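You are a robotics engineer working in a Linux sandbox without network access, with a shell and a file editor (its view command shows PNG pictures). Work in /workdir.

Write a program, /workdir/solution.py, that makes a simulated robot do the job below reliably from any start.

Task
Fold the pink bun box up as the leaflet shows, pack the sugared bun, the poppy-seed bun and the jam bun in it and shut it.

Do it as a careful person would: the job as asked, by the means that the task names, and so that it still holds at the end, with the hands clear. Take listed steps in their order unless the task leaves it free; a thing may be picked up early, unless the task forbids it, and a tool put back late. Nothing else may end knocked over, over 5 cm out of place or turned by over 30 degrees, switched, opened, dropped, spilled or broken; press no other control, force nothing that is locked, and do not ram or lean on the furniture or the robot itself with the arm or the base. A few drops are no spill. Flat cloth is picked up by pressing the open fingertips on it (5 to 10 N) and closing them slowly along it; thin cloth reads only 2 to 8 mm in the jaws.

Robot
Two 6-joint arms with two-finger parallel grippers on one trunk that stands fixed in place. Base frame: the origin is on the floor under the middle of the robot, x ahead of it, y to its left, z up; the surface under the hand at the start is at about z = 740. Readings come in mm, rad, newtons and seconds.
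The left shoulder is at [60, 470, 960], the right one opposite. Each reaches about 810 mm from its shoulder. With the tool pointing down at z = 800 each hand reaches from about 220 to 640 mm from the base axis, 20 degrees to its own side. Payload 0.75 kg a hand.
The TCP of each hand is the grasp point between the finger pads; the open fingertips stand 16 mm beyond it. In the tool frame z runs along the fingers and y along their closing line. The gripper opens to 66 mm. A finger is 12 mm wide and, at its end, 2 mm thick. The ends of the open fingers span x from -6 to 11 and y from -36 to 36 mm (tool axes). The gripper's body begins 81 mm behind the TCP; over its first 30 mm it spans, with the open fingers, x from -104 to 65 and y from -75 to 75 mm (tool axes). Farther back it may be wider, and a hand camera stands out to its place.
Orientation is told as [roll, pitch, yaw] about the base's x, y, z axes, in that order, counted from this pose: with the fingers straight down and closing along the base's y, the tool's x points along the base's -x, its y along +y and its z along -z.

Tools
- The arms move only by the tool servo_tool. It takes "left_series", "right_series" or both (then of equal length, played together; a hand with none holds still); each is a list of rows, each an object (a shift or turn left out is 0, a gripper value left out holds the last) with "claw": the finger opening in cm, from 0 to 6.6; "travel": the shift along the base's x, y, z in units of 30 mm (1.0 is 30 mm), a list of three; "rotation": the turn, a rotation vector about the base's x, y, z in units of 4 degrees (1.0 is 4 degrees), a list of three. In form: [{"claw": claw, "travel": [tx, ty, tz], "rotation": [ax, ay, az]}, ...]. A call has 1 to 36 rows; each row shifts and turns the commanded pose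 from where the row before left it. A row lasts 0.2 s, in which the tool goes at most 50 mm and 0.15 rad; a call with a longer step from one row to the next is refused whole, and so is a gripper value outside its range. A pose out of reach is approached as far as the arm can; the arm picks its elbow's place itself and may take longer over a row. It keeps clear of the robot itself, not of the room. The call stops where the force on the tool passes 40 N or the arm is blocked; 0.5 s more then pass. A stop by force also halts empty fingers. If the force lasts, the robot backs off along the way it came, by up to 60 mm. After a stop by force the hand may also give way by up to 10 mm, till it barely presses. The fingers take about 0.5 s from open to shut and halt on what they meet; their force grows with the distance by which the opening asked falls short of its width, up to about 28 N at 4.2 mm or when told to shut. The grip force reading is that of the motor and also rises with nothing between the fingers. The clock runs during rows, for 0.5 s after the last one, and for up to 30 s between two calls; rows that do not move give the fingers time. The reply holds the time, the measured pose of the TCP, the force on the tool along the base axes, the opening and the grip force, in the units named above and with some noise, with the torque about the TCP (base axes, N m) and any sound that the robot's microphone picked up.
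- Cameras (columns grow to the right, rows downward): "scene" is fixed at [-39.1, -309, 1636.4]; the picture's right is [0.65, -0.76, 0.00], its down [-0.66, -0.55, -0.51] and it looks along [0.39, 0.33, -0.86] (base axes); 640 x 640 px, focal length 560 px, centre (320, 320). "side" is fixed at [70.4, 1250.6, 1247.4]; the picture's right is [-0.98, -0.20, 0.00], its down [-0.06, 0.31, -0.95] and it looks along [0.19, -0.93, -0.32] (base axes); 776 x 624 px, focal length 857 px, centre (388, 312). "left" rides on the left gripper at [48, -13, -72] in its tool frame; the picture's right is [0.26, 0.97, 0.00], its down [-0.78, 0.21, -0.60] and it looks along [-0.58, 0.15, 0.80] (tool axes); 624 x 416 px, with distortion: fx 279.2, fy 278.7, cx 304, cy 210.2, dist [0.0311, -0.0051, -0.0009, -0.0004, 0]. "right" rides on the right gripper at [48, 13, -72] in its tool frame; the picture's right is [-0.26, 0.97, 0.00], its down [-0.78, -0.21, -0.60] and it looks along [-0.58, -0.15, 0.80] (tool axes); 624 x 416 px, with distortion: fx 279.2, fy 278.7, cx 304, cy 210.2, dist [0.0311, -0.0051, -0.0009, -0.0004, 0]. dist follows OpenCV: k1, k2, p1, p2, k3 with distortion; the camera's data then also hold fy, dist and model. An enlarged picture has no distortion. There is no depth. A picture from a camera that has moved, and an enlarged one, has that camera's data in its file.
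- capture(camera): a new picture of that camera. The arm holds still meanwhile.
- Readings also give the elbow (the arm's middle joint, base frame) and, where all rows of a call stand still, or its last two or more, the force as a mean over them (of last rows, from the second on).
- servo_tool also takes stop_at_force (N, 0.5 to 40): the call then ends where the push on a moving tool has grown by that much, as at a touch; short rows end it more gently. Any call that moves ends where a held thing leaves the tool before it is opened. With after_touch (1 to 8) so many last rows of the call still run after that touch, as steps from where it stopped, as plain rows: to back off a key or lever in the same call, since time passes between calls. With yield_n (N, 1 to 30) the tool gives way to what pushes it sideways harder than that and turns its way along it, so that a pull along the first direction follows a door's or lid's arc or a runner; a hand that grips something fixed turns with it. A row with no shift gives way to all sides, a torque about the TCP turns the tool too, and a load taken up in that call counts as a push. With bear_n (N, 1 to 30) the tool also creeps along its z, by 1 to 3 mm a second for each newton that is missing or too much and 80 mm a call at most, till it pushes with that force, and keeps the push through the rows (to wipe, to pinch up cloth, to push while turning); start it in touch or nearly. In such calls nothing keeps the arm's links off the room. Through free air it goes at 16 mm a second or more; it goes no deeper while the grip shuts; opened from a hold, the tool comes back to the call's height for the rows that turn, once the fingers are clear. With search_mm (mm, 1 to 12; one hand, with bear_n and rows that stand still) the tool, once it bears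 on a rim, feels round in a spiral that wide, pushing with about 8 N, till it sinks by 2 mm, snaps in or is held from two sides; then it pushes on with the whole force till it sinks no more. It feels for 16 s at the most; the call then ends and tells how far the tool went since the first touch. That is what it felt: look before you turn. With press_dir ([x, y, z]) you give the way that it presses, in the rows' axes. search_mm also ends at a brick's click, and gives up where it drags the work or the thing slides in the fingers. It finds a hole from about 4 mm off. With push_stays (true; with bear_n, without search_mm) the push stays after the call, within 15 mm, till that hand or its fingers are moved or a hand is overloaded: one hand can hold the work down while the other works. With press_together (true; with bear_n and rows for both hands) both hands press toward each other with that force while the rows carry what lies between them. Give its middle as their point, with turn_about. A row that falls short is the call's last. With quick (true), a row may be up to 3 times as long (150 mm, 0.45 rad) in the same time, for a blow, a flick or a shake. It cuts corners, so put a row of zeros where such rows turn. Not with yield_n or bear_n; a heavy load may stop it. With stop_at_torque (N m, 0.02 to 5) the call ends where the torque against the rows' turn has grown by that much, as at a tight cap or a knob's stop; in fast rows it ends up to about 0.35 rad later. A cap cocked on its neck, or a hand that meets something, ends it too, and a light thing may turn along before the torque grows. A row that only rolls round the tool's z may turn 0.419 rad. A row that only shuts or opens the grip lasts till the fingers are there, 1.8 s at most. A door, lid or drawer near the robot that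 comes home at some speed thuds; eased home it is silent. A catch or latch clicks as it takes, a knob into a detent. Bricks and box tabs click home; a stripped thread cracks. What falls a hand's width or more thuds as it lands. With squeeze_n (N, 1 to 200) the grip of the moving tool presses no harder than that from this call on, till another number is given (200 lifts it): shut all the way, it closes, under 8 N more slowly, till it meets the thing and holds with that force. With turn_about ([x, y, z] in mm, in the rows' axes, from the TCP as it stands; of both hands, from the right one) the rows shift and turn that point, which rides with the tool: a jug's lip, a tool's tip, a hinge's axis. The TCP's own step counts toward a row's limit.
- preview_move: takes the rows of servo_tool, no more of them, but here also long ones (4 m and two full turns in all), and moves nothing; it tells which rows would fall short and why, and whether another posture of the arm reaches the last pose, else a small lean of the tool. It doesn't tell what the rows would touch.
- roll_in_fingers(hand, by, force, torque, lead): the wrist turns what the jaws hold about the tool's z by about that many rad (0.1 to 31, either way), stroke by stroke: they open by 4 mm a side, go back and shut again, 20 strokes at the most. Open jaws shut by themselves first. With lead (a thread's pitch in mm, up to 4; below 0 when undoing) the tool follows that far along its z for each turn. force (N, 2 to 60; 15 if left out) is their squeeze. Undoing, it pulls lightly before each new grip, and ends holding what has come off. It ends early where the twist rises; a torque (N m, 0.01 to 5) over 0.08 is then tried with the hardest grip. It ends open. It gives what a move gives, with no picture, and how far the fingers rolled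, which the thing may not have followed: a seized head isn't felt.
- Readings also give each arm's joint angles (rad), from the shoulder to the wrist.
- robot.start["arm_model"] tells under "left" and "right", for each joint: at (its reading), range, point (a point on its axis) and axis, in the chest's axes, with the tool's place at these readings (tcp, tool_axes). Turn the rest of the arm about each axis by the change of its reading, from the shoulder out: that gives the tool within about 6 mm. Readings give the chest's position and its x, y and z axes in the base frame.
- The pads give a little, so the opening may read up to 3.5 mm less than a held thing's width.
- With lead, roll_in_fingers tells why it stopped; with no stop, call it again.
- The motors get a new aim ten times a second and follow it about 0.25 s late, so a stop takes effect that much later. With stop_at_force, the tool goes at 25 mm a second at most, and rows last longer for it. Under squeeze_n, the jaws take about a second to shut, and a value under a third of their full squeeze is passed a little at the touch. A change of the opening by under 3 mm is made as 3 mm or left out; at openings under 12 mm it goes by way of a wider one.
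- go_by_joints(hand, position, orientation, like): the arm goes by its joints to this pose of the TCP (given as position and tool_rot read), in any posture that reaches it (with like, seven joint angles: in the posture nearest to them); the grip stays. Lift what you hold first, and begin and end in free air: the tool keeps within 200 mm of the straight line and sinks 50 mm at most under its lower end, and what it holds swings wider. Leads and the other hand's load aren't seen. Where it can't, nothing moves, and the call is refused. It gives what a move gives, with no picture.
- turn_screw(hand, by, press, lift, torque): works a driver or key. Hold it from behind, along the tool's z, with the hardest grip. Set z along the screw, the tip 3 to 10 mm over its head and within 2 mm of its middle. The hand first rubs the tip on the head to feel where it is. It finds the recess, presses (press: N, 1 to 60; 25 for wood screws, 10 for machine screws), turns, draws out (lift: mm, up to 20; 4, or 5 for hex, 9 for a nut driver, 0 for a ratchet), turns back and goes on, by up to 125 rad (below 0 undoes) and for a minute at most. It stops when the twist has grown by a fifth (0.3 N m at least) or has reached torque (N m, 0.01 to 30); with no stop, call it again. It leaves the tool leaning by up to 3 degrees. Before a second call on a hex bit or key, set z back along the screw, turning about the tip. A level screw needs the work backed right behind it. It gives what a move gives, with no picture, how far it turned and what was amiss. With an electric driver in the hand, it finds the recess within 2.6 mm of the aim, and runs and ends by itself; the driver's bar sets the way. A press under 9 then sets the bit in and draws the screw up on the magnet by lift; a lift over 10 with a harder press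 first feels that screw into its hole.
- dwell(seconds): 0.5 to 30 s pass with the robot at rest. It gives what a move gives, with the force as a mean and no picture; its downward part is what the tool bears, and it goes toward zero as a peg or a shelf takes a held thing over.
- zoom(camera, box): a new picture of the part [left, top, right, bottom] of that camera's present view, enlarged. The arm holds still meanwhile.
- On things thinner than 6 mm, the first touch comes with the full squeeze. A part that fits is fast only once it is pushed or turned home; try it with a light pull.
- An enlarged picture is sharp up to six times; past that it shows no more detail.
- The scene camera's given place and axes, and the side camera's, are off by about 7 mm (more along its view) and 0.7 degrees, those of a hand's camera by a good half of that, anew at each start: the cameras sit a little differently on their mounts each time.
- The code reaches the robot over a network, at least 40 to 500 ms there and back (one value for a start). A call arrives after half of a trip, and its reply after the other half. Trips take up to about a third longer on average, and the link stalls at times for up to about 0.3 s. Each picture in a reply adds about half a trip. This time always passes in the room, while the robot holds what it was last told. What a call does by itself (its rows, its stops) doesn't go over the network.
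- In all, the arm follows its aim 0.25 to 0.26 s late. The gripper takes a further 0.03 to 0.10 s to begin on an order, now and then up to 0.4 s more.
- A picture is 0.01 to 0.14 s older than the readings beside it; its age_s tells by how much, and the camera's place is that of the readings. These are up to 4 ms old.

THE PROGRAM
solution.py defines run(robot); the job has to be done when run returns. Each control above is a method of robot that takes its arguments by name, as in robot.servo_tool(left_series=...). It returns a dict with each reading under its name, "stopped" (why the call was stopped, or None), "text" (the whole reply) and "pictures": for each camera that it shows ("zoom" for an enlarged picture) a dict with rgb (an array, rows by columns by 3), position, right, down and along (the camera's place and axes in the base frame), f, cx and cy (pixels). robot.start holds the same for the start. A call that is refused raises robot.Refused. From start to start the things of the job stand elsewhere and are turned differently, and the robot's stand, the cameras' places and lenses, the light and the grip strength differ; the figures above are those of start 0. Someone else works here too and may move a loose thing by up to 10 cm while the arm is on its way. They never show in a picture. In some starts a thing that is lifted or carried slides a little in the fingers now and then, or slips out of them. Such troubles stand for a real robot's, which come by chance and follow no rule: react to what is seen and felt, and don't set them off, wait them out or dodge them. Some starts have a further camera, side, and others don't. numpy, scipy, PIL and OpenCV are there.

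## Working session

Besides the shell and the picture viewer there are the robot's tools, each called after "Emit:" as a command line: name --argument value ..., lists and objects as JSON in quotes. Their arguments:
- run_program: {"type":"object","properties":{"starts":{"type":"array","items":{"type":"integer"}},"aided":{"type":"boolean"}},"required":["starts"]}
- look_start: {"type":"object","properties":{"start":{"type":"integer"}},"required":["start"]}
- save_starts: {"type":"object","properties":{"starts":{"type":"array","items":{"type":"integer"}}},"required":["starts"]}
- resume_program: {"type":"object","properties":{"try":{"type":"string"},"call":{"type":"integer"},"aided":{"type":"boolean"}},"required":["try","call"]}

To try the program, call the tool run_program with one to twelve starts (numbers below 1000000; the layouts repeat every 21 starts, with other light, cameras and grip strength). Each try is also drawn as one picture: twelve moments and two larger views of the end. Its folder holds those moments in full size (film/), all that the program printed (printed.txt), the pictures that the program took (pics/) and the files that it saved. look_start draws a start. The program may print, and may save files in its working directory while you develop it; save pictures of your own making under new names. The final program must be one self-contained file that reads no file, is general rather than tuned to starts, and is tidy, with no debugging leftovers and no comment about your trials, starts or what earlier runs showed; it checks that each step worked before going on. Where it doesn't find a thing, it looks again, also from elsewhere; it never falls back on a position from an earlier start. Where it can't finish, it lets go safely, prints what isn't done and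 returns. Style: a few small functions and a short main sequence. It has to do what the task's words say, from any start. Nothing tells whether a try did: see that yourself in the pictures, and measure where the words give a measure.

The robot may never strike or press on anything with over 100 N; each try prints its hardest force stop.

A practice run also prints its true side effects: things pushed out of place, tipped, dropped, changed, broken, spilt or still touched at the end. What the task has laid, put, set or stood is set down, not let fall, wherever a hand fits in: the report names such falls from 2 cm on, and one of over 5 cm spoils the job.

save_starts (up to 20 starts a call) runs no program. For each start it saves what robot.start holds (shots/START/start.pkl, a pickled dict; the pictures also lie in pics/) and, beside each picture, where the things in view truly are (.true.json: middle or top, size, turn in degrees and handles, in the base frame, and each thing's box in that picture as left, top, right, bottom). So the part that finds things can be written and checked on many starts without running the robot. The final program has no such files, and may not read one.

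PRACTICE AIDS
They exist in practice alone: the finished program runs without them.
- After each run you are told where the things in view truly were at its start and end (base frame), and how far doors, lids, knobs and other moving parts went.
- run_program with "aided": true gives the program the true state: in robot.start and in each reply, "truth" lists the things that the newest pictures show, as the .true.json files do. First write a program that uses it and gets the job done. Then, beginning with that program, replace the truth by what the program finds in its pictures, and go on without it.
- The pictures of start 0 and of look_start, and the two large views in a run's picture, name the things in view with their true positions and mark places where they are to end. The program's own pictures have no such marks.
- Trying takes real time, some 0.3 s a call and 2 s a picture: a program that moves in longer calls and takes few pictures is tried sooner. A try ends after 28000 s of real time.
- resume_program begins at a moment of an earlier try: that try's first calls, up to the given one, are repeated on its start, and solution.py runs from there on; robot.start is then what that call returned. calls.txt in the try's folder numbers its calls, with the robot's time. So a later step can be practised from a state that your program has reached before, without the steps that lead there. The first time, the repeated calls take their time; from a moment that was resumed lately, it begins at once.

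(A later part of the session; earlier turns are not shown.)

```bash
cd /workdir; ls runs/045_start10 runs/045_start10/pics start0 start0/pics; cat runs/045_start10/printed.txt | tail -60; cat dev/geo.py
```

```text
runs/045_start10:
calls.txt
ck_seat.pkl
film
film.png
log.txt
pics
printed.txt
solution.py
v01_open.png
v02_shut.png
v03_left.png
v04_right.png
v05_ltab.png
v06_ltab.png

runs/045_start10/pics:
343_scene.json
343_scene.png
344_zoom.json
344_zoom.png
346_scene.json
346_scene.png
347_zoom.json
347_zoom.png
348_left.json
348_left.png
349_right.json
349_right.png
350_zoom.json
350_zoom.png
351_side.json
351_side.png
352_zoom.json
352_zoom.png
353_scene.json
353_scene.png
354_side.json
354_side.png

start0:
pics

start0/pics:
000_left.json
000_left.png
000_right.json
000_right.png
000_scene.json
000_scene.png
000_side.json
000_side.png
"""Offline clearance tool."""
from scipy.spatial import ConvexHull
def hand_parts(w, side):
    P = {}
    for s, n in ((1, 'f+'), (-1, 'f-')):
        pts = []
        for d, x0, x1, y0, y1 in ((0, -4.9, 4.9, 0, 2.3), (50, -23, 15, 4.9, 24), (66, -34, 24, 6.5, 26.5)):
            pts += [(x, s * (w / 2 + y), -d) for x in (x0, x1) for y in (y0, y1)]
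        P[n] = pts
        P['c' + n[1]] = [(x, s * (w / 2 + y), -d) for x in (-32, 22) for y in (7, 27) for d in (66, 87)]
    B = lambda x, y, d: [(a, b, -c) for a in x for b in y for c in d]
    P['rail'] = B((-32, 22), (-78, 78), (86, 115)); P['cam'] = B((33, 57), (-13 * side - 13, -13 * side + 13), (82, 107))
    P['motor'] = B((-50, 8), (-24, 24), (100, 150)); P['brk'] = B((-80, -45), (-15, 15), (120, 150))
    P['d405'] = [(x, y, -d) for x, d in ((-116, 108), (-80, 128), (-96, 156), (-135, 138)) for y in (-26, 26)]
    P['wrist'] = B((-48, 20), (-32, 32), (150, 240))
    return {k: np.array(v, float) for k, v in P.items()}
def surface(pts, n=5):
    h = ConvexHull(pts); out = []
    for t in pts[h.simplices]:
        out += [(t[0] * i + t[1] * j + t[2] * (n - i - j)) / n for i in range(n + 1) for j in range(n + 1 - i)]
    return np.array(out)
_g = np.mgrid[-290:290:3, -290:290:3].reshape(2, -1).T
_fine = outline_samples(1.5)
CLOUD_PANEL = np.concatenate([np.full(MASKS[i][_g[:, 1] + 300, _g[:, 0] + 300].sum(), i) for i in range(len(PANELS))] + [_fine[0]])
CLOUD = np.vstack([np.c_[_g, _g[:, 0] * 0][MASKS[i][_g[:, 1] + 300, _g[:, 0] + 300]] for i in range(len(PANELS))] + [_fine[1]]).astype(float)
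def short(k): return ''.join(w[0] for w in k.split()) if ' ' in k else k
def gaps(pose, box, side=1, limit=6, other=None, skip=()):
    out = {}; C = (box.points(CLOUD_PANEL, CLOUD) - pose.tip) @ pose.R
    if other is not None: O = (np.vstack([surface(p) for p in hand_parts(other.claw, -side).values()]) @ other.R.T + other.tip - pose.tip) @ pose.R
    for n, pts in hand_parts(pose.claw, side).items():
        eq = ConvexHull(pts).equations; d = (C @ eq[:, :3].T + eq[:, 3]).max(1) - 0.9
        for i in np.unique(CLOUD_PANEL[d < limit]): out[f'{n}/{short(NAMES[i])}'] = d[CLOUD_PANEL == i].min()
        W = pts @ pose.R.T + pose.tip
        if W[:, 2].min() - TABLE < limit: out[n + '/table'] = W[:, 2].min() - TABLE
        S = surface(pts) @ pose.R.T + pose.tip; g = np.maximum(S[:, 0] - 152, S[:, 2] - 882).min()
        if g < limit + 10: out[n + '/STAND'] = g
        if other is not None:
            g = (O @ eq[:, :3].T + eq[:, 3]).max(1).min()
            if g < limit + 20: out[n + '/HAND'] = g
    return {k: round(float(v)) for k, v in out.items() if not any(k.startswith(s) for s in skip)}
def draw(items, out='pics/a.png', views=((200, 25), (270, 5)), size=330, k=0.75):
    cols = []
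    for box, poses in items:
        col = []
        for az, el in views:
            f = -vec(cosd(az) * cosd(el), sind(az) * cosd(el), sind(el)); r = unit(np.cross(f, UP)); dn = np.cross(f, r)
            c = box.at(0, 0, 70) * .5 + poses[0][0].tip * .5 + UP * 20; polys = []
            for i, (_, _, _, o) in enumerate(PANELS.values()): polys.append((box.points(np.full(len(o), i), np.c_[o, o[:, 0] * 0]), (230, 150, 170)))
            for pose, side in poses:
                for pts in hand_parts(pose.claw, side).values():
                    W = pts @ pose.R.T + pose.tip
                    polys += [(W[t], (110, 110, 120)) for t in ConvexHull(pts).simplices]
            im = np.full((size, size, 3), 255, np.uint8); Z = np.full((size, size), 1e9); yy, xx = np.mgrid[:size, :size]
            for P, colr in polys:
                q = np.c_[(P - c) @ r * k + size / 2, (P - c) @ dn * k + size / 2]; z = (P - c) @ f
                m = cv2.fillPoly(np.zeros((size, size), np.uint8), [np.round(q).astype(np.int32)], 1) > 0
                co = np.linalg.lstsq(np.c_[q, np.ones(len(q))], z, rcond=None)[0]; zz = np.clip(co[0] * xx + co[1] * yy + co[2], z.min(), z.max()); m &= zz < Z
                nrm = np.linalg.svd(P - P.mean(0))[2][2]; Z[m] = zz[m]; im[m] = np.array(colr) * (.55 + .45 * abs(nrm @ unit(vec(.3, .5, .8))))
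            col.append(im)
        cols.append(np.vstack(col))
    cv2.imwrite(out, np.hstack(cols)[..., ::-1])
class Fake:
    start = {}
def arms():
    import pickle; st = pickle.load(open('shots/14/start.pkl', 'rb')); return {n: Arm(n, st) for n in SIDES}
def reach(arm, poses):
    q = vec(0, 0, 1.5, 0, 1.5, 0); out = []
    for p in poses:
        try: q = arm.joints_for(p, q); out.append(np.degrees(q).round().astype(int)[2:].tolist())
        except Trouble as e: out.append('far' if 'reach' in str(e) else 'joint')
    return out
```

View /workdir/pics/a.png

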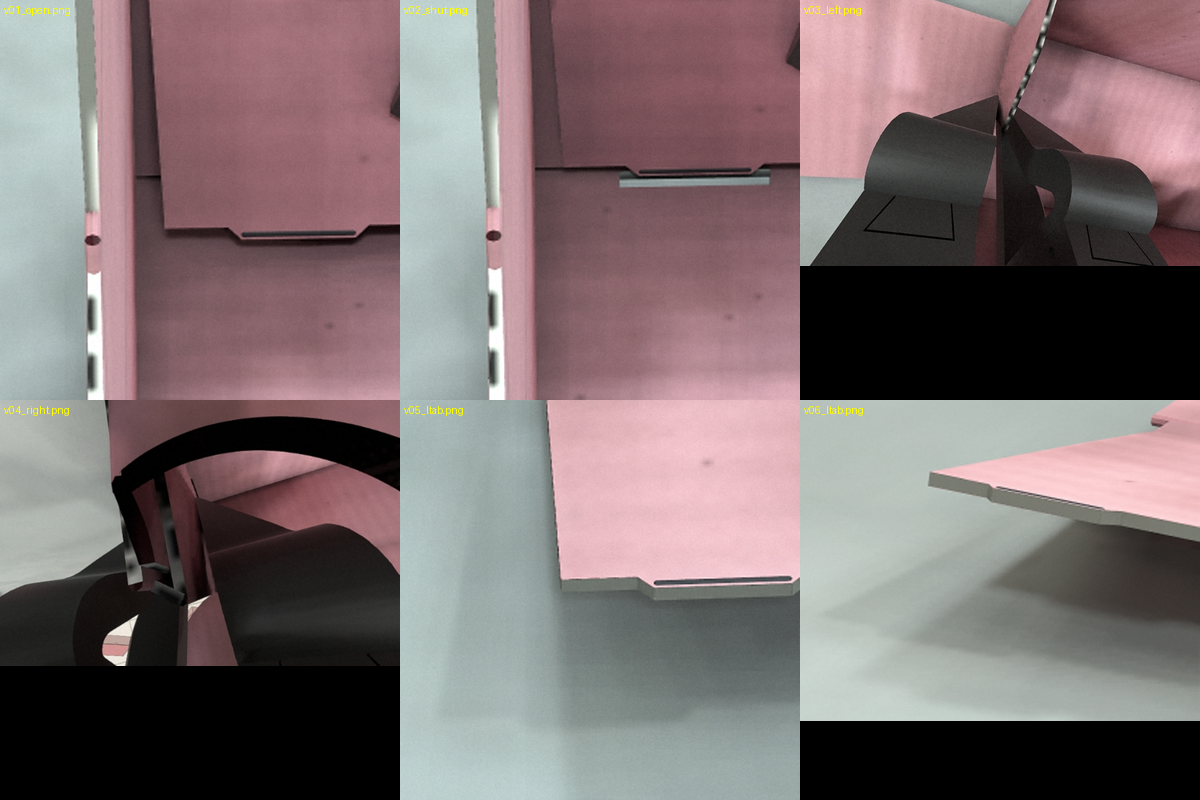

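```bash
cd /workdir && python3 - <<'P'
import pickle,json
s=pickle.load(open('runs/045_start10/ck_seat.pkl','rb'))
for k,t in s['truth'].items():
    if any(w in k for w in ('right','box','left inner','left top','left outer','back','front')): print(k,json.dumps({a:b for a,b in t.items() if a not in('name','box')}))
print()
for t in json.load(open('shots/14/pics/000_scene.true.json')):
    if isinstance(t,dict) and any(w in t['name'] for w in ('left','leaflet')) or t['name']=='pink bun box': print(json.dumps(t))
P
ls shots/14 shots/14/pics; cat runs/045_start10/printed.txt | head -30
```

```text
box {"centre": [354.0, 199.0, 742.0], "size": [211.0, 107.0, 2.0], "yaw": -95.0, "tilt": 1, "foot_top_z": [740.0, 745.0]}
right inner {"centre": [345.0, 98.0, 777.0], "handles": [[346.0, 98.0, 754.0]], "moves": "turns", "axis": [-1.0, 0.08, -0.02], "pivot": [345.0, 98.0, 807.0], "now": 126.0, "shut_open": [90.0, 0.0]}
right outer {"centre": [345.0, 94.0, 774.0], "moves": "turns", "axis": [-1.0, 0.08, -0.02], "pivot": [346.0, 94.0, 742.0], "now": 90.4, "shut_open": [90.0, 0.0]}
right front ear {"centre": [312.0, 99.0, 773.0], "handles": [[331.0, 97.0, 772.0]], "moves": "turns", "axis": [-0.12, 0.01, 0.99], "pivot": [289.0, 100.0, 772.0], "now": 89.9, "shut_open": [90.0, 0.0]}
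right top {"centre": [345.0, 96.0, 806.0], "moves": "turns", "axis": [-1.0, 0.08, -0.02], "pivot": [345.0, 94.0, 804.0], "now": 53.6, "shut_open": [90.0, 0.0]}
right back ear {"centre": [376.0, 94.0, 773.0], "handles": [[358.0, 95.0, 769.0]], "moves": "turns", "axis": [0.01, 0.0, -1.0], "pivot": [399.0, 92.0, 775.0], "now": 89.9, "shut_open": [90.0, 0.0]}
front {"centre": [298.0, 202.0, 771.0], "moves": "turns", "axis": [0.07, 1.0, 0.0], "pivot": [302.0, 202.0, 741.0], "now": 83.9, "shut_open": [90.0, 0.0]}
right wing {"centre": [397.0, 74.0, 859.0], "handles": [[395.0, 52.0, 869.0]], "moves": "turns", "axis": [0.01, 0.0, -1.0], "pivot": [399.0, 98.0, 857.0], "now": -0.1, "shut_open": [90.0, 0.0]}
back {"centre": [408.0, 195.0, 775.0], "moves": "turns", "axis": [-0.06, -1.0, 0.0], "pivot": [409.0, 195.0, 744.0], "now": 90.0, "shut_open": [90.0, 0.0]}
left front ear {"centre": [307.0, 330.0, 770.0], "handles": [[309.0, 348.0, 767.0]], "moves": "turns", "axis": [0.12, -0.01, -0.99], "pivot": [305.0, 307.0, 773.0], "now": -0.3, "shut_open": [90.0, 0.0]}
left outer {"centre": [365.0, 336.0, 743.0], "moves": "turns", "axis": [1.0, -0.08, 0.02], "pivot": [363.0, 304.0, 742.0], "now": 0.2, "shut_open": [90.0, 0.0]}
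left top {"centre": [368.0, 369.0, 743.0], "moves": "turns", "axis": [1.0, -0.08, 0.02], "pivot": [368.0, 366.0, 743.0], "now": 0.5, "shut_open": [90.0, 0.0]}
left back ear {"centre": [392.0, 300.0, 773.0], "handles": [[374.0, 302.0, 769.0]], "moves": "turns", "axis": [-0.01, 0.0, 1.0], "pivot": [416.0, 298.0, 775.0], "now": 88.8, "shut_open": [90.0, 0.0]}
left inner {"centre": [370.0, 400.0, 751.0], "handles": [[372.0, 422.0, 758.0]], "moves": "turns", "axis": [1.0, -0.08, 0.02], "pivot": [368.0, 371.0, 743.0], "now": 15.7, "shut_open": [90.0, 0.0]}

shots/14:
pics
start.pkl

shots/14/pics:
000_left.json
000_left.png
000_left.true.json
000_right.json
000_right.png
000_right.true.json
000_scene.json
000_scene.png
000_scene.true.json
000_side.json
000_side.png
000_side.true.jsonTraceback (most recent call last):
  File "<stdin>", line 7, in <module>
TypeError: string indices must be integers, not 'str'
```

```bash
cd /workdir && python3 - <<'P'
import json
d=json.load(open('shots/14/pics/000_scene.true.json'))
print(type(d), list(d)[:5])
L=d if isinstance(d,list) else [v for v in d.values() if isinstance(v,list)][0]
for t in L:
    print(json.dumps(t)[:330])
P
cat runs/045_start10/printed.txt | head -30; cat runs/045_start10/log.txt
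```

```text
<class 'dict'> ['time_s', 'things']
{"name": "pink bun box", "centre": [319.0, 96.0, 741.0], "size": [211.0, 107.0, 2.0], "yaw": -82.0, "tilt": 0, "foot_top_z": [740.0, 742.0], "box": [356, 357, 436, 473]}
{"name": "sugared bun", "centre": [524.0, -184.0, 762.0], "size": [51.0, 50.0, 24.0], "yaw": 21.0, "tilt": 0, "foot_top_z": [750.0, 774.0], "box": [282, 254, 309, 279]}
{"name": "pink bun box inside", "top": [323.0, 96.0, 742.0], "size": [172.0, 81.0], "yaw": -82.0}
{"name": "poppy-seed bun", "centre": [554.0, -263.0, 762.0], "size": [51.0, 50.0, 24.0], "yaw": 91.0, "tilt": 0, "foot_top_z": [750.0, 774.0], "box": [274, 226, 300, 250]}
{"name": "jam bun", "centre": [584.0, -342.0, 762.0], "size": [51.0, 50.0, 24.0], "yaw": 161.0, "tilt": 0, "foot_top_z": [750.0, 774.0], "box": [267, 201, 292, 223]}
{"name": "pink bun box back wall", "centre": [402.0, 108.0, 741.0], "moves": "turns", "axis": [0.14, -0.99, 0.0], "pivot": [372.0, 103.0, 741.0], "now": -0.0, "shut_open": [90.0, 0.0], "box": [318, 358, 361, 471]}
{"name": "bun platter", "centre": [554.0, -263.0, 745.0], "size": [104.0, 260.0, 10.0], "yaw": -159.0, "tilt": 0, "foot_top_z": [740.0, 750.0], "box": [254, 202, 325, 293]}
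{"name": "pink bun box front wall", "centre": [235.0, 84.0, 741.0], "moves": "turns", "axis": [-0.14, 0.99, 0.0], "pivot": [266.0, 88.0, 741.0], "now": 0.0, "shut_open": [90.0, 0.0], "box": [421, 359, 478, 473]}
{"name": "pink bun box left outer wall", "centre": [299.0, 232.0, 741.0], "moves": "turns", "axis": [0.99, 0.14, 0.0], "pivot": [304.0, 201.0, 741.0], "now": -0.0, "shut_open": [90.0, 0.0], "box": [361, 472, 442, 515]}
{"name": "pink bun box left back ear", "centre": [383.0, 233.0, 741.0], "handles": [[376.0, 250.0, 741.0]], "moves": "turns", "axis": [0.99, 0.14, 0.0], "pivot": [388.0, 210.0, 741.0], "now": 0.0, "shut_open": [90.0, 0.0], "box": [320, 470, 361, 504]}
{"name": "pink bun box right outer wall", "centre": [338.0, -40.0, 741.0], "moves": "turns", "axis": [-0.99, -0.14, 0.0], "pivot": [333.0, -9.0, 741.0], "now": -0.0, "shut_open": [90.0, 0.0], "box": [355, 329, 421, 358]}
{"name": "pink bun box right back ear", "centre": [418.0, -18.0, 741.0], "handles": [[417.0, -36.0, 741.0]], "moves": "turns", "axis": [-0.99, -0.14, 0.0], "pivot": [417.0, 5.0, 741.0], "now": 0.0, "shut_open": [90.0, 0.0], "box": [321, 335, 355, 358]}
{"name": "pink bun box lid", "centre": [485.0, 119.0, 741.0], "moves": "turns", "axis": [0.14, -0.99, 0.0], "pivot": [433.0, 112.0, 741.0], "now": -0.0, "shut_open": [90.0, 0.0], "box": [246, 360, 320, 467]}
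{"name": "pink bun box left front ear", "centre": [219.0, 210.0, 741.0], "handles": [[220.0, 228.0, 741.0]], "moves": "turns", "axis": [0.99, 0.14, 0.0], "pivot": [220.0, 186.0, 741.0], "now": -0.0, "shut_open": [90.0, 0.0], "box": [437, 471, 479, 505]}
{"name": "pink bun box left wall top", "centre": [295.0, 264.0, 741.0], "moves": "turns", "axis": [0.99, 0.14, 0.0], "pivot": [295.0, 262.0, 741.0], "now": 0.0, "shut_open": [90.0, 0.0], "box": [365, 513, 440, 517]}
{"name": "pink bun box right front ear", "centre": [254.0, -41.0, 741.0], "handles": [[261.0, -59.0, 741.0]], "moves": "turns", "axis": [-0.99, -0.14, 0.0], "pivot": [249.0, -18.0, 741.0], "now": -0.0, "shut_open": [90.0, 0.0], "box": [419, 336, 456, 359]}
== seat
shut t=481 r tip[  10.1 -103.    25.1] off[-0.  -0.5  1.5] F[-0.4 -1.3  0.2] w5.6 | [354.0, 199.0, 743.0] -4 t1 front?=84 back?=90 lbe=89 li=16 rbe=90 rfe=90 ro=90 rt?=42 ri=127
303.7970540596622 138.7151571742068
TRUE [354.0, 199.0, 743.0] -5 t1 front?=84 back?=90 lbe=89 li=16 rbe=90 rfe=90 ro=90 rt=53 ri=126
CHECKPOINT seat 302
```

```bash
cd /workdir && for r in 033 037 041 042 043 044; do echo "#### $r"; sed -E 's/ (front|back|lbe|li|rbe|lt|lo|lid|tuck|lw|rw|lfe)\??=-?[0-9]+//g; s/\[3[0-9.]+, [0-9.]+, 74[0-9].0\] -?[0-9]+ //; s/ +/ /g' runs/${r}_start10/log.txt | grep -v look | cut -c1-150; done
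```

```text
#### 033
== rwall
 0 t=436 r tip[ 8.4 -233.3 1.4] off[ 0.4 -2.7 -2.1] F[-0.9 -2.3 0.6] w2.2 | t0 rfe?=88 rt=-1 ri=13
 1 t=437 r tip[ 9.5 -229.2 13.6] off[ 1.5 -2.6 -2. ] F[ 1. -2.5 0.4] w1.8 | t0 rfe?=88 rt=2 ri=22
 2 t=439 r tip[ 9.9 -222.7 28.3] off[ 1.9 -2.1 -1.2] F[-0.1 -2.7 -1.4] w2.4 | t0 rfe?=88 ro=2 rt=7 ri=29
 3 t=441 r tip[ 9.9 -205.6 49.6] off[ 1.9 -1. 0. ] F[0.3 0.7 0.3] w2.4 | t0 rfe?=88 ro=6 rt=12 ri=41
 4 t=442 r tip[ 10.2 -189.6 54.8] off[ 2.2 -1. -0.8] F[ 0.8 -0.2 0.2] w2.4 | t0 rfe=88 ro=4 rt=13 ri=59
 5 t=445 r tip[ 8.6 -177.1 7.9] off[ 0.6 -0.5 -1.7] F[1.2 0.6 0.4] w2.4 | t0 rfe=88 ro=4 rt=11 ri=73
 6 t=447 r tip[ 11.7 -173. 21.4] off[ 3.7 -7.4 -4.1] F[-0.5 -5.2 -0.5] w1.8 | t0 rfe=88 ro=15 rt=10 ri=67
 7 t=449 r tip[ 16.7 -163.1 38.5] off[ 8.7 -8.5 -1.1] F[-1.7 -7.4 4.6] w1.6 | t0 rfe=88 ro=30 rt=9 ri=59
 8 t=450 r tip[ 21.9 -146.2 54.4] off[13.9 -5.6 3.8] F[ 2.4 -3.6 5.1] w2.0 | t0 rfe=88 ro=48 rt=15 ri=75
 9 t=452 r tip[ 20.7 -127.4 66.2] off[12.7 -2.8 9.6] F[ 3.9 -0.7 4.2] w2.6 | t0 rfe=88 ro=68 rt=12 ri=66
 10 t=454 r tip[ 19.5 -110. 70.6] off[11.5 -1.4 11. ] F[ 2.4 -0.1 2.8] w2.8 | t0 rfe=88 ro=84 rt=10 ri=58
 11 t=456 r tip[ 13.7 -106.3 72.7] off[ 5.7 -3.7 -0.5] F[ 2.6 2.4 -0.7] w12.4 | t0 rfe=89 ro=87 rt=6 ri=52
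 12 t=457 r tip[ 10.7 -98.5 73. ] off[ 2.7 -2.9 1.1] F[-1.2 -6.5 -0.4] w23.6 | t0 rfe=89 ro=89 rt=8 ri=61
 13 t=459 r tip[ 9.8 -92.4 67.3] off[ 1.8 -1.2 2.5] F[-1.3 -5.9 1.2] w34.4 | t0 rfe=89 ro=89 rt=11 ri=74
 14 t=461 r tip[ 9. -85.9 56.5] off[1. 2.9 5. ] F[1. 4.7 0.7] w40.6 | t0 rfe=90 ro=90 rt=12 ri=89
 15 t=463 r tip[ 8.5 -89.5 41.1] off[0.5 1.2 2.9] F[ 1.1 -0.9 0.6] w34.2 | t0 rfe=92 ro=91 rt=14 ri=117
 16 t=464 r tip[ 8.2 -93.1 32. ] off[0.2 2.3 3.9] F[-1.5 -8.1 0.9] w24.4 | t0 rfe=90 ro=90 rt=14 ri=139
 17 t=466 r tip[ 7.2 -95.4 30. ] off[-0.8 4.3 8.7] F[-0.8 -5.1 2.3] w14.2 | t0 rfe=90 ro=90 rt=33 ri=133
pinch t=468 r tip[ 7.6 -98.2 29. ] off[-0.4 5.5 7.8] F[ 2.6 10.1 4.8] w7.4 | t0 rfe=90 ro=90 rt=48 ri=129
shut t=473 r tip[ 7.5 -98.7 28.6] off[-0.5 5. 7.3] F[2. 8. 3.5] w6.8 | t0 rfe=90 ro=90 rt=54 ri=125
CHEAT place [359. 202. -2.] [353.8 199.9 -3. ]
TRUE t0 rfe=90 ro=90 rt=54 ri=125
CHECKPOINT rwall 288
#### 037
== rwall
 0 t=436 r tip[ 8. -232.8 1.7] off[ 0. -2.2 -1.9] F[-2.1 -1.7 -0.1] w2.4 | t0 rfe?=88 rt=-1 ri=13
 1 t=437 r tip[ 9.5 -228.7 14.1] off[ 1.5 -2.1 -1.5] F[ 2. -0.1 0.4] w1.8 | t0 rfe?=88 rt=2 ri=22
 2 t=439 r tip[ 10.3 -223.1 27.7] off[ 2.3 -2.5 -1.9] F[ 0.5 -1. -1.1] w2.4 | t0 rfe?=88 ro=2 rt=7 ri=27
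 3 t=440 r tip[ 10.5 -205.9 49.4] off[ 2.5 -1.3 -0.2] F[0.9 0.9 0.4] w2.4 | t0 rfe?=88 ro=6 rt=12 ri=40
 4 t=442 r tip[ 10.4 -189.7 55.3] off[ 2.4 -1.1 -0.2] F[ 1.6 1.6 -0.4] w2.4 | t0 rfe?=88 ro=5 rt=13 ri=57
 5 t=445 r tip[ 9.4 -182.2 11. ] off[1.4 0.9 1.5] F[0.8 1.2 0. ] w13.0 | t0 rfe=88 ro=5 rt=11 ri=71
 6 t=447 r tip[ 10.7 -177.7 22.6] off[ 2.7 -5.5 -4.8] F[ 0.8 -1.2 -0.7] w12.4 | t0 rfe=88 ro=14 rt=10 ri=68
 7 t=448 r tip[ 11.8 -165.4 41.9] off[ 3.8 -4.2 0.5] F[-1.6 -5.3 1.4] w12.6 | t0 rfe=88 ro=32 rt=12 ri=76
 8 t=450 r tip[ 12. -151.2 53.5] off[ 4. -4.1 1. ] F[-0.6 -6.2 2.9] w12.8 | t0 rfe=88 ro=48 rt=11 ri=90
 9 t=452 r tip[ 11.5 -131.8 64.7] off[ 3.5 -0.7 4.2] F[-0.6 -3.4 2.7] w13.0 | t0 rfe=88 ro=67 rt=9 ri=82
 10 t=453 r tip[ 11.4 -113.9 68.9] off[ 3.4 -0.7 3.4] F[-0.1 -2.1 2.3] w12.8 | t0 rfe=88 ro=83 rt=8 ri=75
 11 t=455 r tip[ 12.2 -106. 72.9] off[ 4.2 -1.9 -0.6] F[-0.7 -4.2 -0.3] w13.2 | t0 rfe=89 ro=85 rt=6 ri=69
 12 t=457 r tip[ 11.6 -100.5 75.1] off[3.6 0.6 5.6] F[-0.3 -0. 2.3] w13.4 | t0 rfe=89 ro=87 rt=5 ri=64
 13 t=458 r tip[ 11.8 -98.2 75.2] off[ 3.8 3. 11.8] F[-2.2 -6.2 5.8] w13.2 | t0 rfe=89 ro=89 rt=5 ri=63
 14 t=459 r tip[ 11.8 -95.7 74.9] off[ 3.8 5.5 17.4] F[-0.7 -5.6 9. ] w13.0 | t0 rfe=92 ro=90 rt=6 ri=62
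 15 t=461 r tip[ 11.7 -94. 74.2] off[ 3.7 7.4 23.3] F[-3.2 -6.8 9.3] w12.8 | t0 rfe=95 ro=91 rt=15 ri=60
 16 t=462 r tip[ 12.1 -90.5 70.1] off[ 4.1 10.5 27.6] F[-0.7 1.3 13. ] w10.8 | t0 rfe=94 ro=91 rt=64 ri=52
 17 t=464 r tip[ 11.7 -87.8 64.9] off[ 3.7 12.9 33.8] F[-0.4 3. 15.7] w10.8 | t0 rfe=94 ro=91 rt=85 ri=40
 18 t=466 r tip[ 11.4 -87.3 63.6] off[ 3.4 14.4 44. ] F[-2.4 2.2 19.7] w11.4 | t0 rfe=94 ro=91 rt=92 ri=36
shut t=467 r tip[ 12.2 -89.7 62.9] off[ 4.2 12. 43.3] F[-3.4 -6.1 19.7] w0.0 | t0 rfe=94 ro=91 rt=93 ri=38
CHEAT place [359. 203. -3.] [354.5 199. -3.1]
TRUE t0 rfe=93 ro=91 rt=94 ri=38
CHECKPOINT rwall 284
#### 041
== seat2
 KEY taken 
 0 t=507 r tip[ 6. -93.7 34.3] off[-2. -2.6 -3.5] F[-0.7 -3.8 -0.9] w31.8 | t0 rfe=89 ro=88 rt=40 ri=101
 1 t=509 r tip[ 7.1 -92.5 44.5] off[-0.9 -2.9 -9.1] F[ 0.9 4.3 -2.5] w35.8 | t2 rfe=89 ro=88 rt=39 ri=98
 2 t=510 r tip[ 7.5 -98.2 58.9] off[-0.5 -3.4 -5.1] F[ 1.1 0. -2.3] w29.2 | t2 rfe=89 ro=89 rt=38 ri=97
 3 t=512 r tip[ 1.7 -102.6 59.5] off[-6.3 -1.3 -8.8] F[ 0.5 2.3 -0.3] w18.2 | t2 rfe=89 ro=88 rt=26 ri=112
 KEY taken 
 KEY 3.74 times; it has an f, cx and cy of its own 
 4 t=514 r tip[ 1.8 -103.3 59. ] off[-6.2 -1.5 -8.4] F[0.5 2.5 0. ] w16.4 | t2 rfe=89 ro=88 rt=15 ri=123
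 KEY 3.74 times; it has an f, cx and cy of its own 
 KEY taken 
down 6 t=516 r tip[ 3.1 -104.6 53.6] off[-4.9 -2.8 -9.7] F[-1.7 -3.4 3.4] w15.4 | t0 rfe=89 ro=89 rt=13 ri=125
 KEY taken 
down 12 t=518 r tip[ 3.3 -104.4 53.9] off[-4.7 -2.6 -9.5] F[ 0.9 -1.2 4.5] w15.2 | t0 rfe=89 ro=89 rt=10 ri=128
 KEY taken 
down 18 t=520 r tip[ 3.2 -104.7 53.8] off[-4.8 -2.8 -9.6] F[1.6 3.7 7.4] w15.2 | t0 rfe=89 ro=89 rt=10 ri=128
 KEY taken 
down 24 t=521 r tip[ 3.1 -104.6 53.9] off[-4.9 -2.8 -9.5] F[ 3.8 2.4 11.6] w15.2 | t0 rfe=89 ro=89 rt=9 ri=129
 KEY taken 
wait t=525 r tip[ 3. -104.9 53.9] off[-5. -3. -9.5] F[ 3.1 2.7 12.1] w15.2 | t0 rfe=89 ro=89 rt=9 ri=129
 KEY 7.62 times; it has an f, cx and cy of its own 
 KEY taken 
up t=528 r tip[ 7.3 -104.2 66.3] off[-0.7 -2.3 -1.1] F[-1.2 -2.7 1.4] w20.4 | t1 rfe=89 ro=88 rt=28 ri=95
 KEY taken 
away t=530 r tip[ -11. -133.6 98.8] off[ 3. 0. -0.4] F[ 1.7 3. -1.7] w20.2 | t0 rfe=89 ro=87 rt=28 ri=93
 KEY taken 
 KEY taken 
TRUE t0 rfe=89 ro=87 rt=28 ri=92
CHECKPOINT seat2 350
#### 042
== seat3
over t=541 r tip[ -5.6 -103.9 75.9] off[-0.6 0.3 -0.1] F[ 1.9 4.3 -0.5] w3.2 | t0 rfe=89 ro=86 rt=28 ri=88
down 3 t=543 r tip[ -6.3 -105.6 69.1] off[-1.3 -1.4 1.1] F[-2.6 -7.6 2.1] w3.0 | t0 rfe=89 ro=86 rt=31 ri=85
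down 8 t=545 r tip[ -6.4 -104.5 68.8] off[-1.4 -1.3 1.8] F[-2.6 -7.1 5.9] w2.4 | t0 rfe=89 ro=86 rt=36 ri=81
down 14 t=547 r tip[ -6.6 -102.3 67.8] off[-1.6 -0.6 2.3] F[-2.3 -6.6 12.3] w2.0 | t0 rfe=89 ro=87 rt=52 ri=68
down 20 t=548 r tip[ -6.8 -100.4 66.2] off[-1.8 0.3 1.7] F[ 2.3 2.7 17.2] w1.6 | t0 rfe=89 ro=88 rt=79 ri=50
down 26 t=550 r tip[ -7. -100. 66.1] off[-2. 0.7 1.6] F[ 1.3 1.6 20.8] w1.2 | t0 rfe=89 ro=88 rt=80 ri=49
wait t=554 r tip[ -7.1 -100.1 66. ] off[-2.1 0.6 1.5] F[ 1.7 1.3 21.1] w1.2 | t0 rfe=89 ro=88 rt=81 ri=49
up t=557 r tip[ -8.2 -106.9 85.2] off[-3.2 -2.7 -2.8] F[-2.1 -2.9 -1.1] w3.2 | t0 rfe=87 ro=52 rt=44 ri=68
TRUE t0 rfe=87 ro=52 rt=44 ri=68
CHECKPOINT seat3 376
#### 043
== seat3
over t=543 r tip[ -5.7 -103.8 76.8] off[-0.7 0.4 0.8] F[ 0.2 0.9 -0.9] w3.2 | t0 rfe=89 ro=86 rt=28 ri=87
down 3 t=545 r tip[ -6.6 -103.6 70.2] off[-1.6 0.6 2.2] F[1. 2.2 1.2] w3.2 | t0 rfe=89 ro=85 rt=32 ri=83
down 6 t=547 r tip[ -6.5 -100.8 69.3] off[-1.5 0.4 2.8] F[ 0.4 -0.4 7.6] w2.8 | t0 rfe=89 ro=87 rt=36 ri=83
down 9 t=548 r tip[ -6.6 -97.2 69. ] off[-1.6 2. 3.5] F[1.1 0.6 7.6] w2.4 | t0 rfe=90 ro=90 rt=44 ri=83
down 14 t=550 r tip[ -6.9 -95.6 68.1] off[-1.9 2.6 3.1] F[ 3.4 2.5 12.5] w1.8 | t0 rfe=90 ro=90 rt=57 ri=71
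down 20 t=552 r tip[ -7.1 -94.7 67.3] off[-2.1 2.5 2.8] F[ 2.7 -2.1 17.7] w1.6 | t0 rfe=90 ro=90 rt=68 ri=61
down 26 t=554 r tip[ -7.5 -94.8 67. ] off[-2.5 2.4 2.5] F[ 1.9 -7.7 19.8] w0.8 | t0 rfe=90 ro=90 rt=70 ri=59
wait t=557 r tip[ -7.5 -94.9 66.9] off[-2.5 2.3 2.4] F[ 2.4 -3.4 21.4] w1.2 | t0 rfe=90 ro=90 rt=73 ri=59
up t=561 r tip[ -8.8 -102.8 87.3] off[-3.8 1.4 -0.7] F[ 1.2 3.8 -0.9] w3.2 | t0 rfe=89 ro=89 rt=51 ri=76
TRUE t0 rfe=89 ro=89 rt=49 ri=76
CHECKPOINT seat3 379
#### 044
== rwall
back t=425 l tip[ 7.6 105. 7.8] off[-7. 1.5 -6.2] F[ 0.1 -0.1 0.1] w1.0 | t1 rfe?=88 rt?=-1 ri?=13
 0 t=440 r tip[ 5.8 -233.5 2.1] off[-2.2 -2.9 -1.5] F[-1.1 -0.8 -0.1] w2.6 | t2 rfe?=88 rt=-1 ri=13
 1 t=442 r tip[ 7.4 -229.8 14.2] off[-0.6 -3.2 -1.4] F[-2. -2.6 -0.3] w2.4 | t2 rfe?=88 rt=2 ri=21
 2 t=443 r tip[ 7.1 -222.7 28.1] off[-0.9 -2.1 -1.5] F[ 0.1 -0.7 -1.5] w2.4 | t2 rfe?=88 ro=1 rt=7 ri=28
 3 t=445 r tip[ 9. -206.4 49.9] off[ 1. -1.8 0.3] F[ 0.3 -0.5 -0.7] w2.4 | t2 rfe?=88 ro=6 rt=12 ri=40
 4 t=447 r tip[ 8.9 -189.2 55.6] off[ 0.9 -0.6 0. ] F[ 0.8 0.6 -0.1] w2.4 | t2 rfe=88 ro=4 rt=13 ri=59
 5 t=449 r tip[ 9. -183.5 9.8] off[ 1. -0.3 0.4] F[ 1.5 0.6 -0.6] w13.0 | t2 rfe=88 ro=3 rt=11 ri=72
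 6 t=451 r tip[ 8.3 -177.6 20.3] off[ 0.3 -4.5 -3.2] F[-2. -4.6 -0.1] w12.8 | t2 rfe=88 ro=11 rt=10 ri=69
 7 t=453 r tip[ 11.7 -166. 33.8] off[ 3.7 -4.8 -1.6] F[ 0.1 -3.1 -0.5] w12.4 | t1 rfe=88 ro=25 rt=10 ri=65
 8 t=455 r tip[ 13.6 -149.6 47.8] off[ 5.6 -3.5 2.3] F[-1.2 -4.5 3. ] w12.6 | t1 rfe=88 ro=42 rt=12 ri=92
 9 t=456 r tip[ 13.8 -126.7 62.3] off[ 5.8 2.4 10.8] F[-1.7 -3.4 5.1] w13.2 | t1 rfe=89 ro=65 rt=12 ri=97
 10 t=458 r tip[ 13.6 -110.1 65.5] off[ 5.6 3.9 10.3] F[ 0.6 -0.3 4.4] w13.6 | t1 rfe=88 ro=80 rt=12 ri=102
 11 t=459 r tip[ 7.9 -107. 70.4] off[-0.1 0.3 -1.8] F[ 0.3 0.5 -1.4] w16.4 | t1 rfe=89 ro=88 rt=3 ri=60
 12 t=461 r tip[ 8.9 -100.1 69.7] off[ 0.9 -2.2 0.1] F[-0.4 -2.2 0.1] w24.0 | t1 rfe=90 ro=90 rt=4 ri=70
 13 t=462 r tip[ 8.6 -95.8 62. ] off[0.6 1. 1.8] F[1. 4.3 0.7] w24.0 | t1 rfe=90 ro=90 rt=9 ri=98
 14 t=464 r tip[ 8.1 -96.7 56.6] off[0.1 0.2 4.7] F[ 0. -2.1 0.8] w21.4 | t1 rfe=89 ro=86 rt=9 ri=117
 15 t=466 r tip[ 7.7 -96.8 48.2] off[-0.3 1.6 4.5] F[ 0.8 -0.1 0.7] w17.2 | t1 rfe=90 ro=90 rt=9 ri=138
 16 t=467 r tip[ 9.9 -96.5 43.2] off[ 1.9 3.1 10.1] F[ -1.6 -10.2 4.4] w14.0 | t1 rfe=90 ro=90 rt=23 ri=135
 17 t=470 r tip[ 11. -96.7 32.8] off[3. 4. 9.3] F[0.9 5. 4. ] w12.0 | t1 rfe=90 ro=90 rt=38 ri=131
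shut t=472 r tip[ 10.9 -98.1 31.4] off[2.9 2.6 7.9] F[0.4 1.6 4.2] w5.6 | t1 rfe=90 ro=90 rt=54 ri=125
push t=474 r tip[ 10.8 -98.2 31.3] off[2.8 2.5 7.7] F[-0.6 -6.2 23.2] w5.6 | t1 rfe=90 ro=90 rt=55 ri=124
open t=478 r tip[ 8.5 -98.9 29.5] off[0.5 1.8 5.9] F[0.3 2. 1.6] w29.6 | t1 rfe=89 ro=89 rt=42 ri=118
TRUE t1 rfe=89 ro=89 rt=42 ri=118
CHECKPOINT rwall 289
```

```bash
cd /workdir && for r in 035 036 038 039 040; do echo "#### $r $(head -c 300 runs/${r}_start10/calls.txt | head -2 | tr '\n' ' ')"; sed -E 's/ (front|back|lbe|li|rbe|lt|lo|lid|tuck|lw|rw|lfe)\??=-?[0-9]+//g; s/\[3[0-9.]+, [0-9.]+, 74[0-9].0\] -?[0-9]+ //; s/ +/ /g' runs/${r}_start10/log.txt | grep -v 'look\|KEY' | cut -c1-150; done
```

```text
#### 035 1 3.4 s go_by_joints 2 5.4 s servo_tool 
== seat
hard 10 t=477 r tip[ 0.5 -101.1 28.5] off[-0.5 4.9 7.2] F[ 2. 6.4 11.3] w6.8 | t0 rfe=90 ro=90 rt=55 ri=124
 grip 12.0
hard 20 t=478 r tip[ -0.3 -101.4 24.6] off[-1.3 4.7 3.3] F[ 5. 13.8 15.1] w7.0 | t0 rfe=90 ro=90 rt=56 ri=124
 grip 11.8
hard 28 t=480 r tip[ -1. -101.7 23.6] off[-2. 4.3 2.3] F[ 2.5 1.3 22.3] w7.0 | t0 rfe=90 ro=90 rt=57 ri=123
 grip 12.6
rest t=483 r tip[ -1. -101.7 23.4] off[-2. 4.3 2.2] F[ 2.3 10.8 -0.6] w6.8 | t0 rfe=90 ro=90 rt=57 ri=122
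 grip 11.4
sq 14 t=484 r tip[ -1. -101.8 23.4] off[-2. 4.2 2.2] F[ 3.3 12.4 0.4] w6.6 | t0 rfe=90 ro=90 rt=58 ri=122
 grip 21.4
push 10 t=486 r tip[ -1.9 -103.1 23.4] off[-2.9 2.9 2.1] F[2.8 9.7 9. ] w6.4 | t0 rfe=90 ro=90 rt=58 ri=122
 grip 21.1
push 20 t=487 r tip[ -1.9 -103.2 23.3] off[-2.9 2.9 2. ] F[ 4.1 10. 16.6] w6.4 | t0 rfe=90 ro=90 rt=58 ri=122
 grip 20.3
push 26 t=489 r tip[ -2. -103.3 23.3] off[-3. 2.8 2. ] F[ 3.7 11.6 21.2] w6.4 | t0 rfe=90 ro=90 rt=58 ri=122
 grip 21.4
rest t=492 r tip[ -1.8 -103.2 23.1] off[-2.8 2.8 1.8] F[ 3.4 11. 1.8] w6.4 | t0 rfe=90 ro=90 rt=58 ri=122
 grip 20.7
sq 8 t=493 r tip[ -1.9 -103.3 23.1] off[-2.9 2.7 1.9] F[ 2.6 11.7 1.2] w6.4 | t0 rfe=90 ro=90 rt=58 ri=122
 grip 21.1
push 10 t=494 r tip[ -2.3 -103.4 23.2] off[-3.3 2.6 1.9] F[ 2.8 9.6 10. ] w6.2 | t0 rfe=90 ro=90 rt=58 ri=122
 grip 21.1
push 20 t=496 r tip[ -2.3 -103.5 23.1] off[-3.3 2.6 1.8] F[ 1.7 7.4 17.5] w6.4 | t0 rfe=90 ro=90 rt=58 ri=122
 grip 21.0
push 26 t=498 r tip[ -2.3 -103.5 22.9] off[-3.3 2.5 1.7] F[ 2.1 8.6 21.7] w6.4 | t0 rfe=90 ro=90 rt=59 ri=121
 grip 20.8
rest t=500 r tip[ -2.2 -103.5 22.9] off[-3.2 2.5 1.6] F[ 3. 12.6 -0.2] w6.4 | t0 rfe=90 ro=90 rt=59 ri=121
 grip 21.1
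open t=502 r tip[ -2.9 -104. 22.3] off[-3.9 2. 1. ] F[ 0.8 4.2 -1.2] w16.4 | t0 rfe=90 ro=90 rt=53 ri=120
 grip 0.1
TRUE t0 rfe=90 ro=90 rt=53 ri=120
CHECKPOINT seat 323
#### 036 1 3.4 s go_by_joints 2 5.4 s servo_tool 
== rwall
Traceback (most recent call last):
 File "solution.py", line 1011, in stages
 log('==', n); f(rig); checkpoint(rig, n)
 ~^^^^^
 File "solution.py", line 1056, in s_rwall
 roll_wall(rig, 'right')
 ~~~~~~~~~^^^^^^^^^^^^^^
 File "solution.py", line 906, in roll_wall
 rig.locate(side)
 ~~~~~~~~~~^^^^^^
 File "solution.py", line 660, in locate
 raise Trouble('the box is not to be seen')
<run_path>.Trouble: the box is not to be seen

#### 038 1 3.4 s go_by_joints 2 5.4 s servo_tool 
== seat
 0 t=471 r tip[ 5.6 -100.9 65.7] off[ -2.4 -1.7 -21.8] F[1.9 0.4 5.7] w11.0 | t0 rfe=89 ro=88 rt=96 ri=25
 1 t=474 r tip[ 2.7 -183.2 41.1] off[ -5.3 -12.1 -46.3] F[ 1.2 3.6 -1.4] w12.4 | t0 rfe=80 ro=40 rt=55 ri=48
 2 t=477 r tip[ 1.2 -181.3 4.7] off[ -6.8 -8.2 -37.8] F[-4.6 -6.3 8.9] w12.8 | t0 rfe=80 ro=40 rt=55 ri=48
 3 t=478 r tip[ 3.3 -159.1 8.2] off[ -4.7 -12. -44.2] F[-0.1 -0.1 -0.5] w12.4 | t0 rfe=83 ro=61 rt=55 ri=47
 4 t=480 r tip[ 2. -144.9 11.3] off[ -6. -12.5 -45.7] F[-0.1 -2. -1.3] w19.6 | t0 rfe=87 ro=76 rt=55 ri=47
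 5 t=482 r tip[ 7.9 -130. 19.3] off[ -0.1 -16.5 -47.9] F[ 0.4 -3.5 -0.7] w24.0 | t2 rfe=88 ro=84 rt=48 ri=48
 6 t=483 r tip[ 13.5 -119.5 20.4] off[ 5.5 -22. -48.8] F[-1. -7.6 -0.4] w23.8 | t1 rfe=90 ro=90 rt=39 ri=50
 7 t=485 r tip[ 4.7 -108.4 16.2] off[ -3.3 -16.5 -46.2] F[-3.2 -5.5 1.6] w30.4 | t0 rfe=93 ro=91 rt=40 ri=48
 8 t=487 r tip[ 6.5 -104.1 13.6] off[ -1.5 -14.2 -36.4] F[ -4.2 -14.4 7.7] w36.2 | t0 rfe=94 ro=91 rt=40 ri=47
 9 t=488 r tip[ 7.7 -103.2 8. ] off[ -0.3 -11.9 -30.4] F[ -4.6 -10. 12.4] w31.2 | t0 rfe=94 ro=91 rt=41 ri=47
 10 t=490 r tip[ 9. -103.3 5.6] off[ 1. -7.4 -22.6] F[ -6.8 -18. 15.7] w21.8 | t0 rfe=94 ro=91 rt=43 ri=46
 11 t=492 r tip[ 8.9 -105.8 3.8] off[ 0.9 -6.1 -17.5] F[ -4.6 -14.7 13.7] w12.0 | t0 rfe=93 ro=91 rt=43 ri=45
 STOP 493.1 stopped in row 1 (right hand): the force on the tool passed its limit at 40 N (the readings are from after the stop); the commanded pose i
shut t=493 r tip[ 9.8 -107.6 3.5] off[ 1.8 -8. -17.8] F[ -5.5 -15.5 14.4] w0.0 | t0 rfe=89 ro=88 rt=43 ri=47
]
right_elbow: [152.9, -183.2, 1012.0]
right joints allow a turn about the tool's z of: [1.396, -4.712]
chest position: [-0.1, 0.0, 959.9]
chest axes: [[1.0, 0.0, 0.0], [0.0, 1.0, 0.0], [0.0, 0.0, 1.0]]
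stops so far: 1, the hardest at 40 N
stopped in row 1 (right hand): the force on the tool passed its limit at 40 N (the readings are from after the stop); the commanded pose is now the me
open t=494 r tip[ 8.1 -106.5 4.6] off[ 0.1 -6.8 -16.6] F[-0.8 -0.2 1.8] w28.4 | t1 rfe=93 ro=91 rt=44 ri=47
away t=497 r tip[ -42. -114.9 63.3] off[ -0.8 -8.7 -20.7] F[ 0.6 2.5 -1. ] w30.0 | t0 rfe=88 ro=63 rt=46 ri=46
CHEAT place [341. 235. -17.] [359. 203. -3.]
TRUE t0 rfe=88 ro=63 rt=46 ri=46
CHECKPOINT seat 310
#### 039 1 3.4 s go_by_joints 2 5.4 s servo_tool 
== seat
 0 t=472 r tip[ 5.8 -97.4 84.5] off[-2.2 1.7 -3. ] F[ 1.7 3.7 -1. ] w12.0 | t0 rfe=88 ro=52 rt=55 ri=48
 1 t=475 r tip[ 6. -171.8 86.7] off[-2. -0.6 -0.7] F[-0.2 -0.2 -0.3] w12.0 | t0 rfe=88 ro=52 rt=55 ri=48
 2 t=477 r tip[ 8.7 -173.5 41.8] off[ 0.7 -0.3 -0.7] F[-0.2 -0.1 -0.5] w12.0 | t0 rfe=88 ro=52 rt=55 ri=48
 3 t=479 r tip[ 8.8 -147.8 53.1] off[ 0.8 -0.7 0.6] F[-0.9 -2.7 1.3] w12.0 | t0 rfe=88 ro=62 rt=55 ri=48
 4 t=481 r tip[ 11.1 -134. 58.1] off[ 3.1 -1.6 1.1] F[ 1.4 3.6 -1.1] w20.0 | t0 rfe=88 ro=79 rt=55 ri=48
 5 t=483 r tip[ 17.7 -122. 63.9] off[ 9.7 -8.5 -3.3] F[ 0.3 -4.7 1.3] w24.4 | t2 rfe=89 ro=88 rt=40 ri=53
 6 t=485 r tip[ 28.8 -114.2 63.7] off[ 20.8 -16.6 -5.4] F[ -1.3 -12.9 2.5] w23.8 | t2 rfe=95 ro=91 rt=37 ri=52
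 7 t=486 r tip[ 5.8 -90.4 63.7] off[-2.2 1.5 1.2] F[-0.4 1.4 0.8] w32.4 | t0 rfe=90 ro=90 rt=49 ri=40
 8 t=488 r tip[ 9.3 -88.4 50.7] off[1.3 1.5 0.7] F[-0.5 -2.5 1.2] w38.6 | t0 rfe=89 ro=89 rt=53 ri=58
 9 t=490 r tip[ 9.9 -89.2 42.5] off[1.9 2. 4.2] F[ 0.8 -0.6 0.4] w33.6 | t0 rfe=90 ro=90 rt=63 ri=66
 10 t=492 r tip[ 8. -95.5 30.2] off[-0. 0.4 2. ] F[0.7 4.9 0.1] w24.4 | t0 rfe=90 ro=90 rt=69 ri=89
 11 t=494 r tip[ 6.7 -99. 21.1] off[-1.3 0.7 -0.1] F[ 2.6 9.1 -0.8] w14.4 | t0 rfe=90 ro=90 rt=73 ri=100
shut t=496 r tip[ 6.7 -100.1 20.8] off[-1.3 -0.4 -0.4] F[ 0.9 4.8 -0.1] w6.2 | t0 rfe=90 ro=90 rt=71 ri=109
.7, -0.3]
right_mean force: [1.19, 4.79, -0.13]
right_ft_torque: [-0.3, 0.08, 0.06]
right_width: 6.2
right_grip_force: 24.4
right_joint angles: [1.269, 1.171, 0.0, 0.696, -0.691, 1.117, 1.658]
right_elbow: [149.0, -184.0, 1022.0]
right joints allow a turn about the tool's z of: [1.396, -4.712]
chest position: [-0.2, 0.0, 959.9]
chest axes: [[1.0, 0.0, 0.0002], [0.0, 1.0, 0.0], [-0.0002, 0.0, 1.0]]
open t=497 r tip[ 6.6 -100.8 20.8] off[-1.4 -1.1 -0.5] F[-0.3 -0.3 -0.4] w30.4 | t0 rfe=89 ro=89 rt=73 ri=92
away t=499 r tip[ -42.1 -106.8 80.7] off[-0.9 -0.5 -3.3] F[ 2. 6.8 -1.5] w30.4 | t0 rfe=89 ro=88 rt=69 ri=71
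TRUE t0 rfe=89 ro=88 rt=68 ri=70
CHECKPOINT seat 310
#### 040 1 3.4 s go_by_joints 2 5.4 s servo_tool 
== seat2
path t=506 r tip[ 6. -101.2 44.5] off[-2. 1.5 -2.8] F[ 4. 12.4 -1.3] w20.0 | t0 rfe=89 ro=89 rt=71 ri=90
light t=507 r tip[ 4.8 -102.4 43.7] off[-3.2 0.3 -3.6] F[-0.3 0.2 -1. ] w6.2 | t0 rfe=90 ro=90 rt=74 ri=107
 grip 10.5
down 10 t=509 r tip[ 4.8 -102.3 41.5] off[-3.2 0.4 4.2] F[-1.7 -0.8 9.9] w6.2 | t0 rfe=90 ro=90 rt=74 ri=106
 grip 10.2
down 20 t=512 r tip[ 7. -102.2 35.2] off[-1. 0.5 7.9] F[-0.5 2.4 13.4] w6.4 | t0 rfe=90 ro=90 rt=74 ri=106
 grip 10.5
f(rig); checkpoint(rig, n)
 ~^^^^^
 File "solution.py", line 1087, in s_seat2
 rig.move({side: g.moved(-UP * dz, claw=0, push=-UP * 8)}, step=3); probe(f'down {dz}')
 ~~~~~~~~^^^^^^^^^^^^^^^^^^^^^^^^^^^^^^^^^^^^^^^^^^^^^^^^^^^^^^^^^
 File "solution.py", line 245, in move
 aims = {name: self.arms[name].rows(poses) for name, poses in self.sample(paths, step, turn).items()}
 ~~~~~~~~~~~~~~~~~~~~^^^^^^^
 File "solution.py", line 190, in rows
 ahead = self.joints_for(pose, q)
 File "solution.py", line 171, in joints_for
 raise Trouble(f'a pose is beyond the {self.name} arm\'s joints')
<run_path>.Trouble: a pose is beyond the right arm's joints
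```

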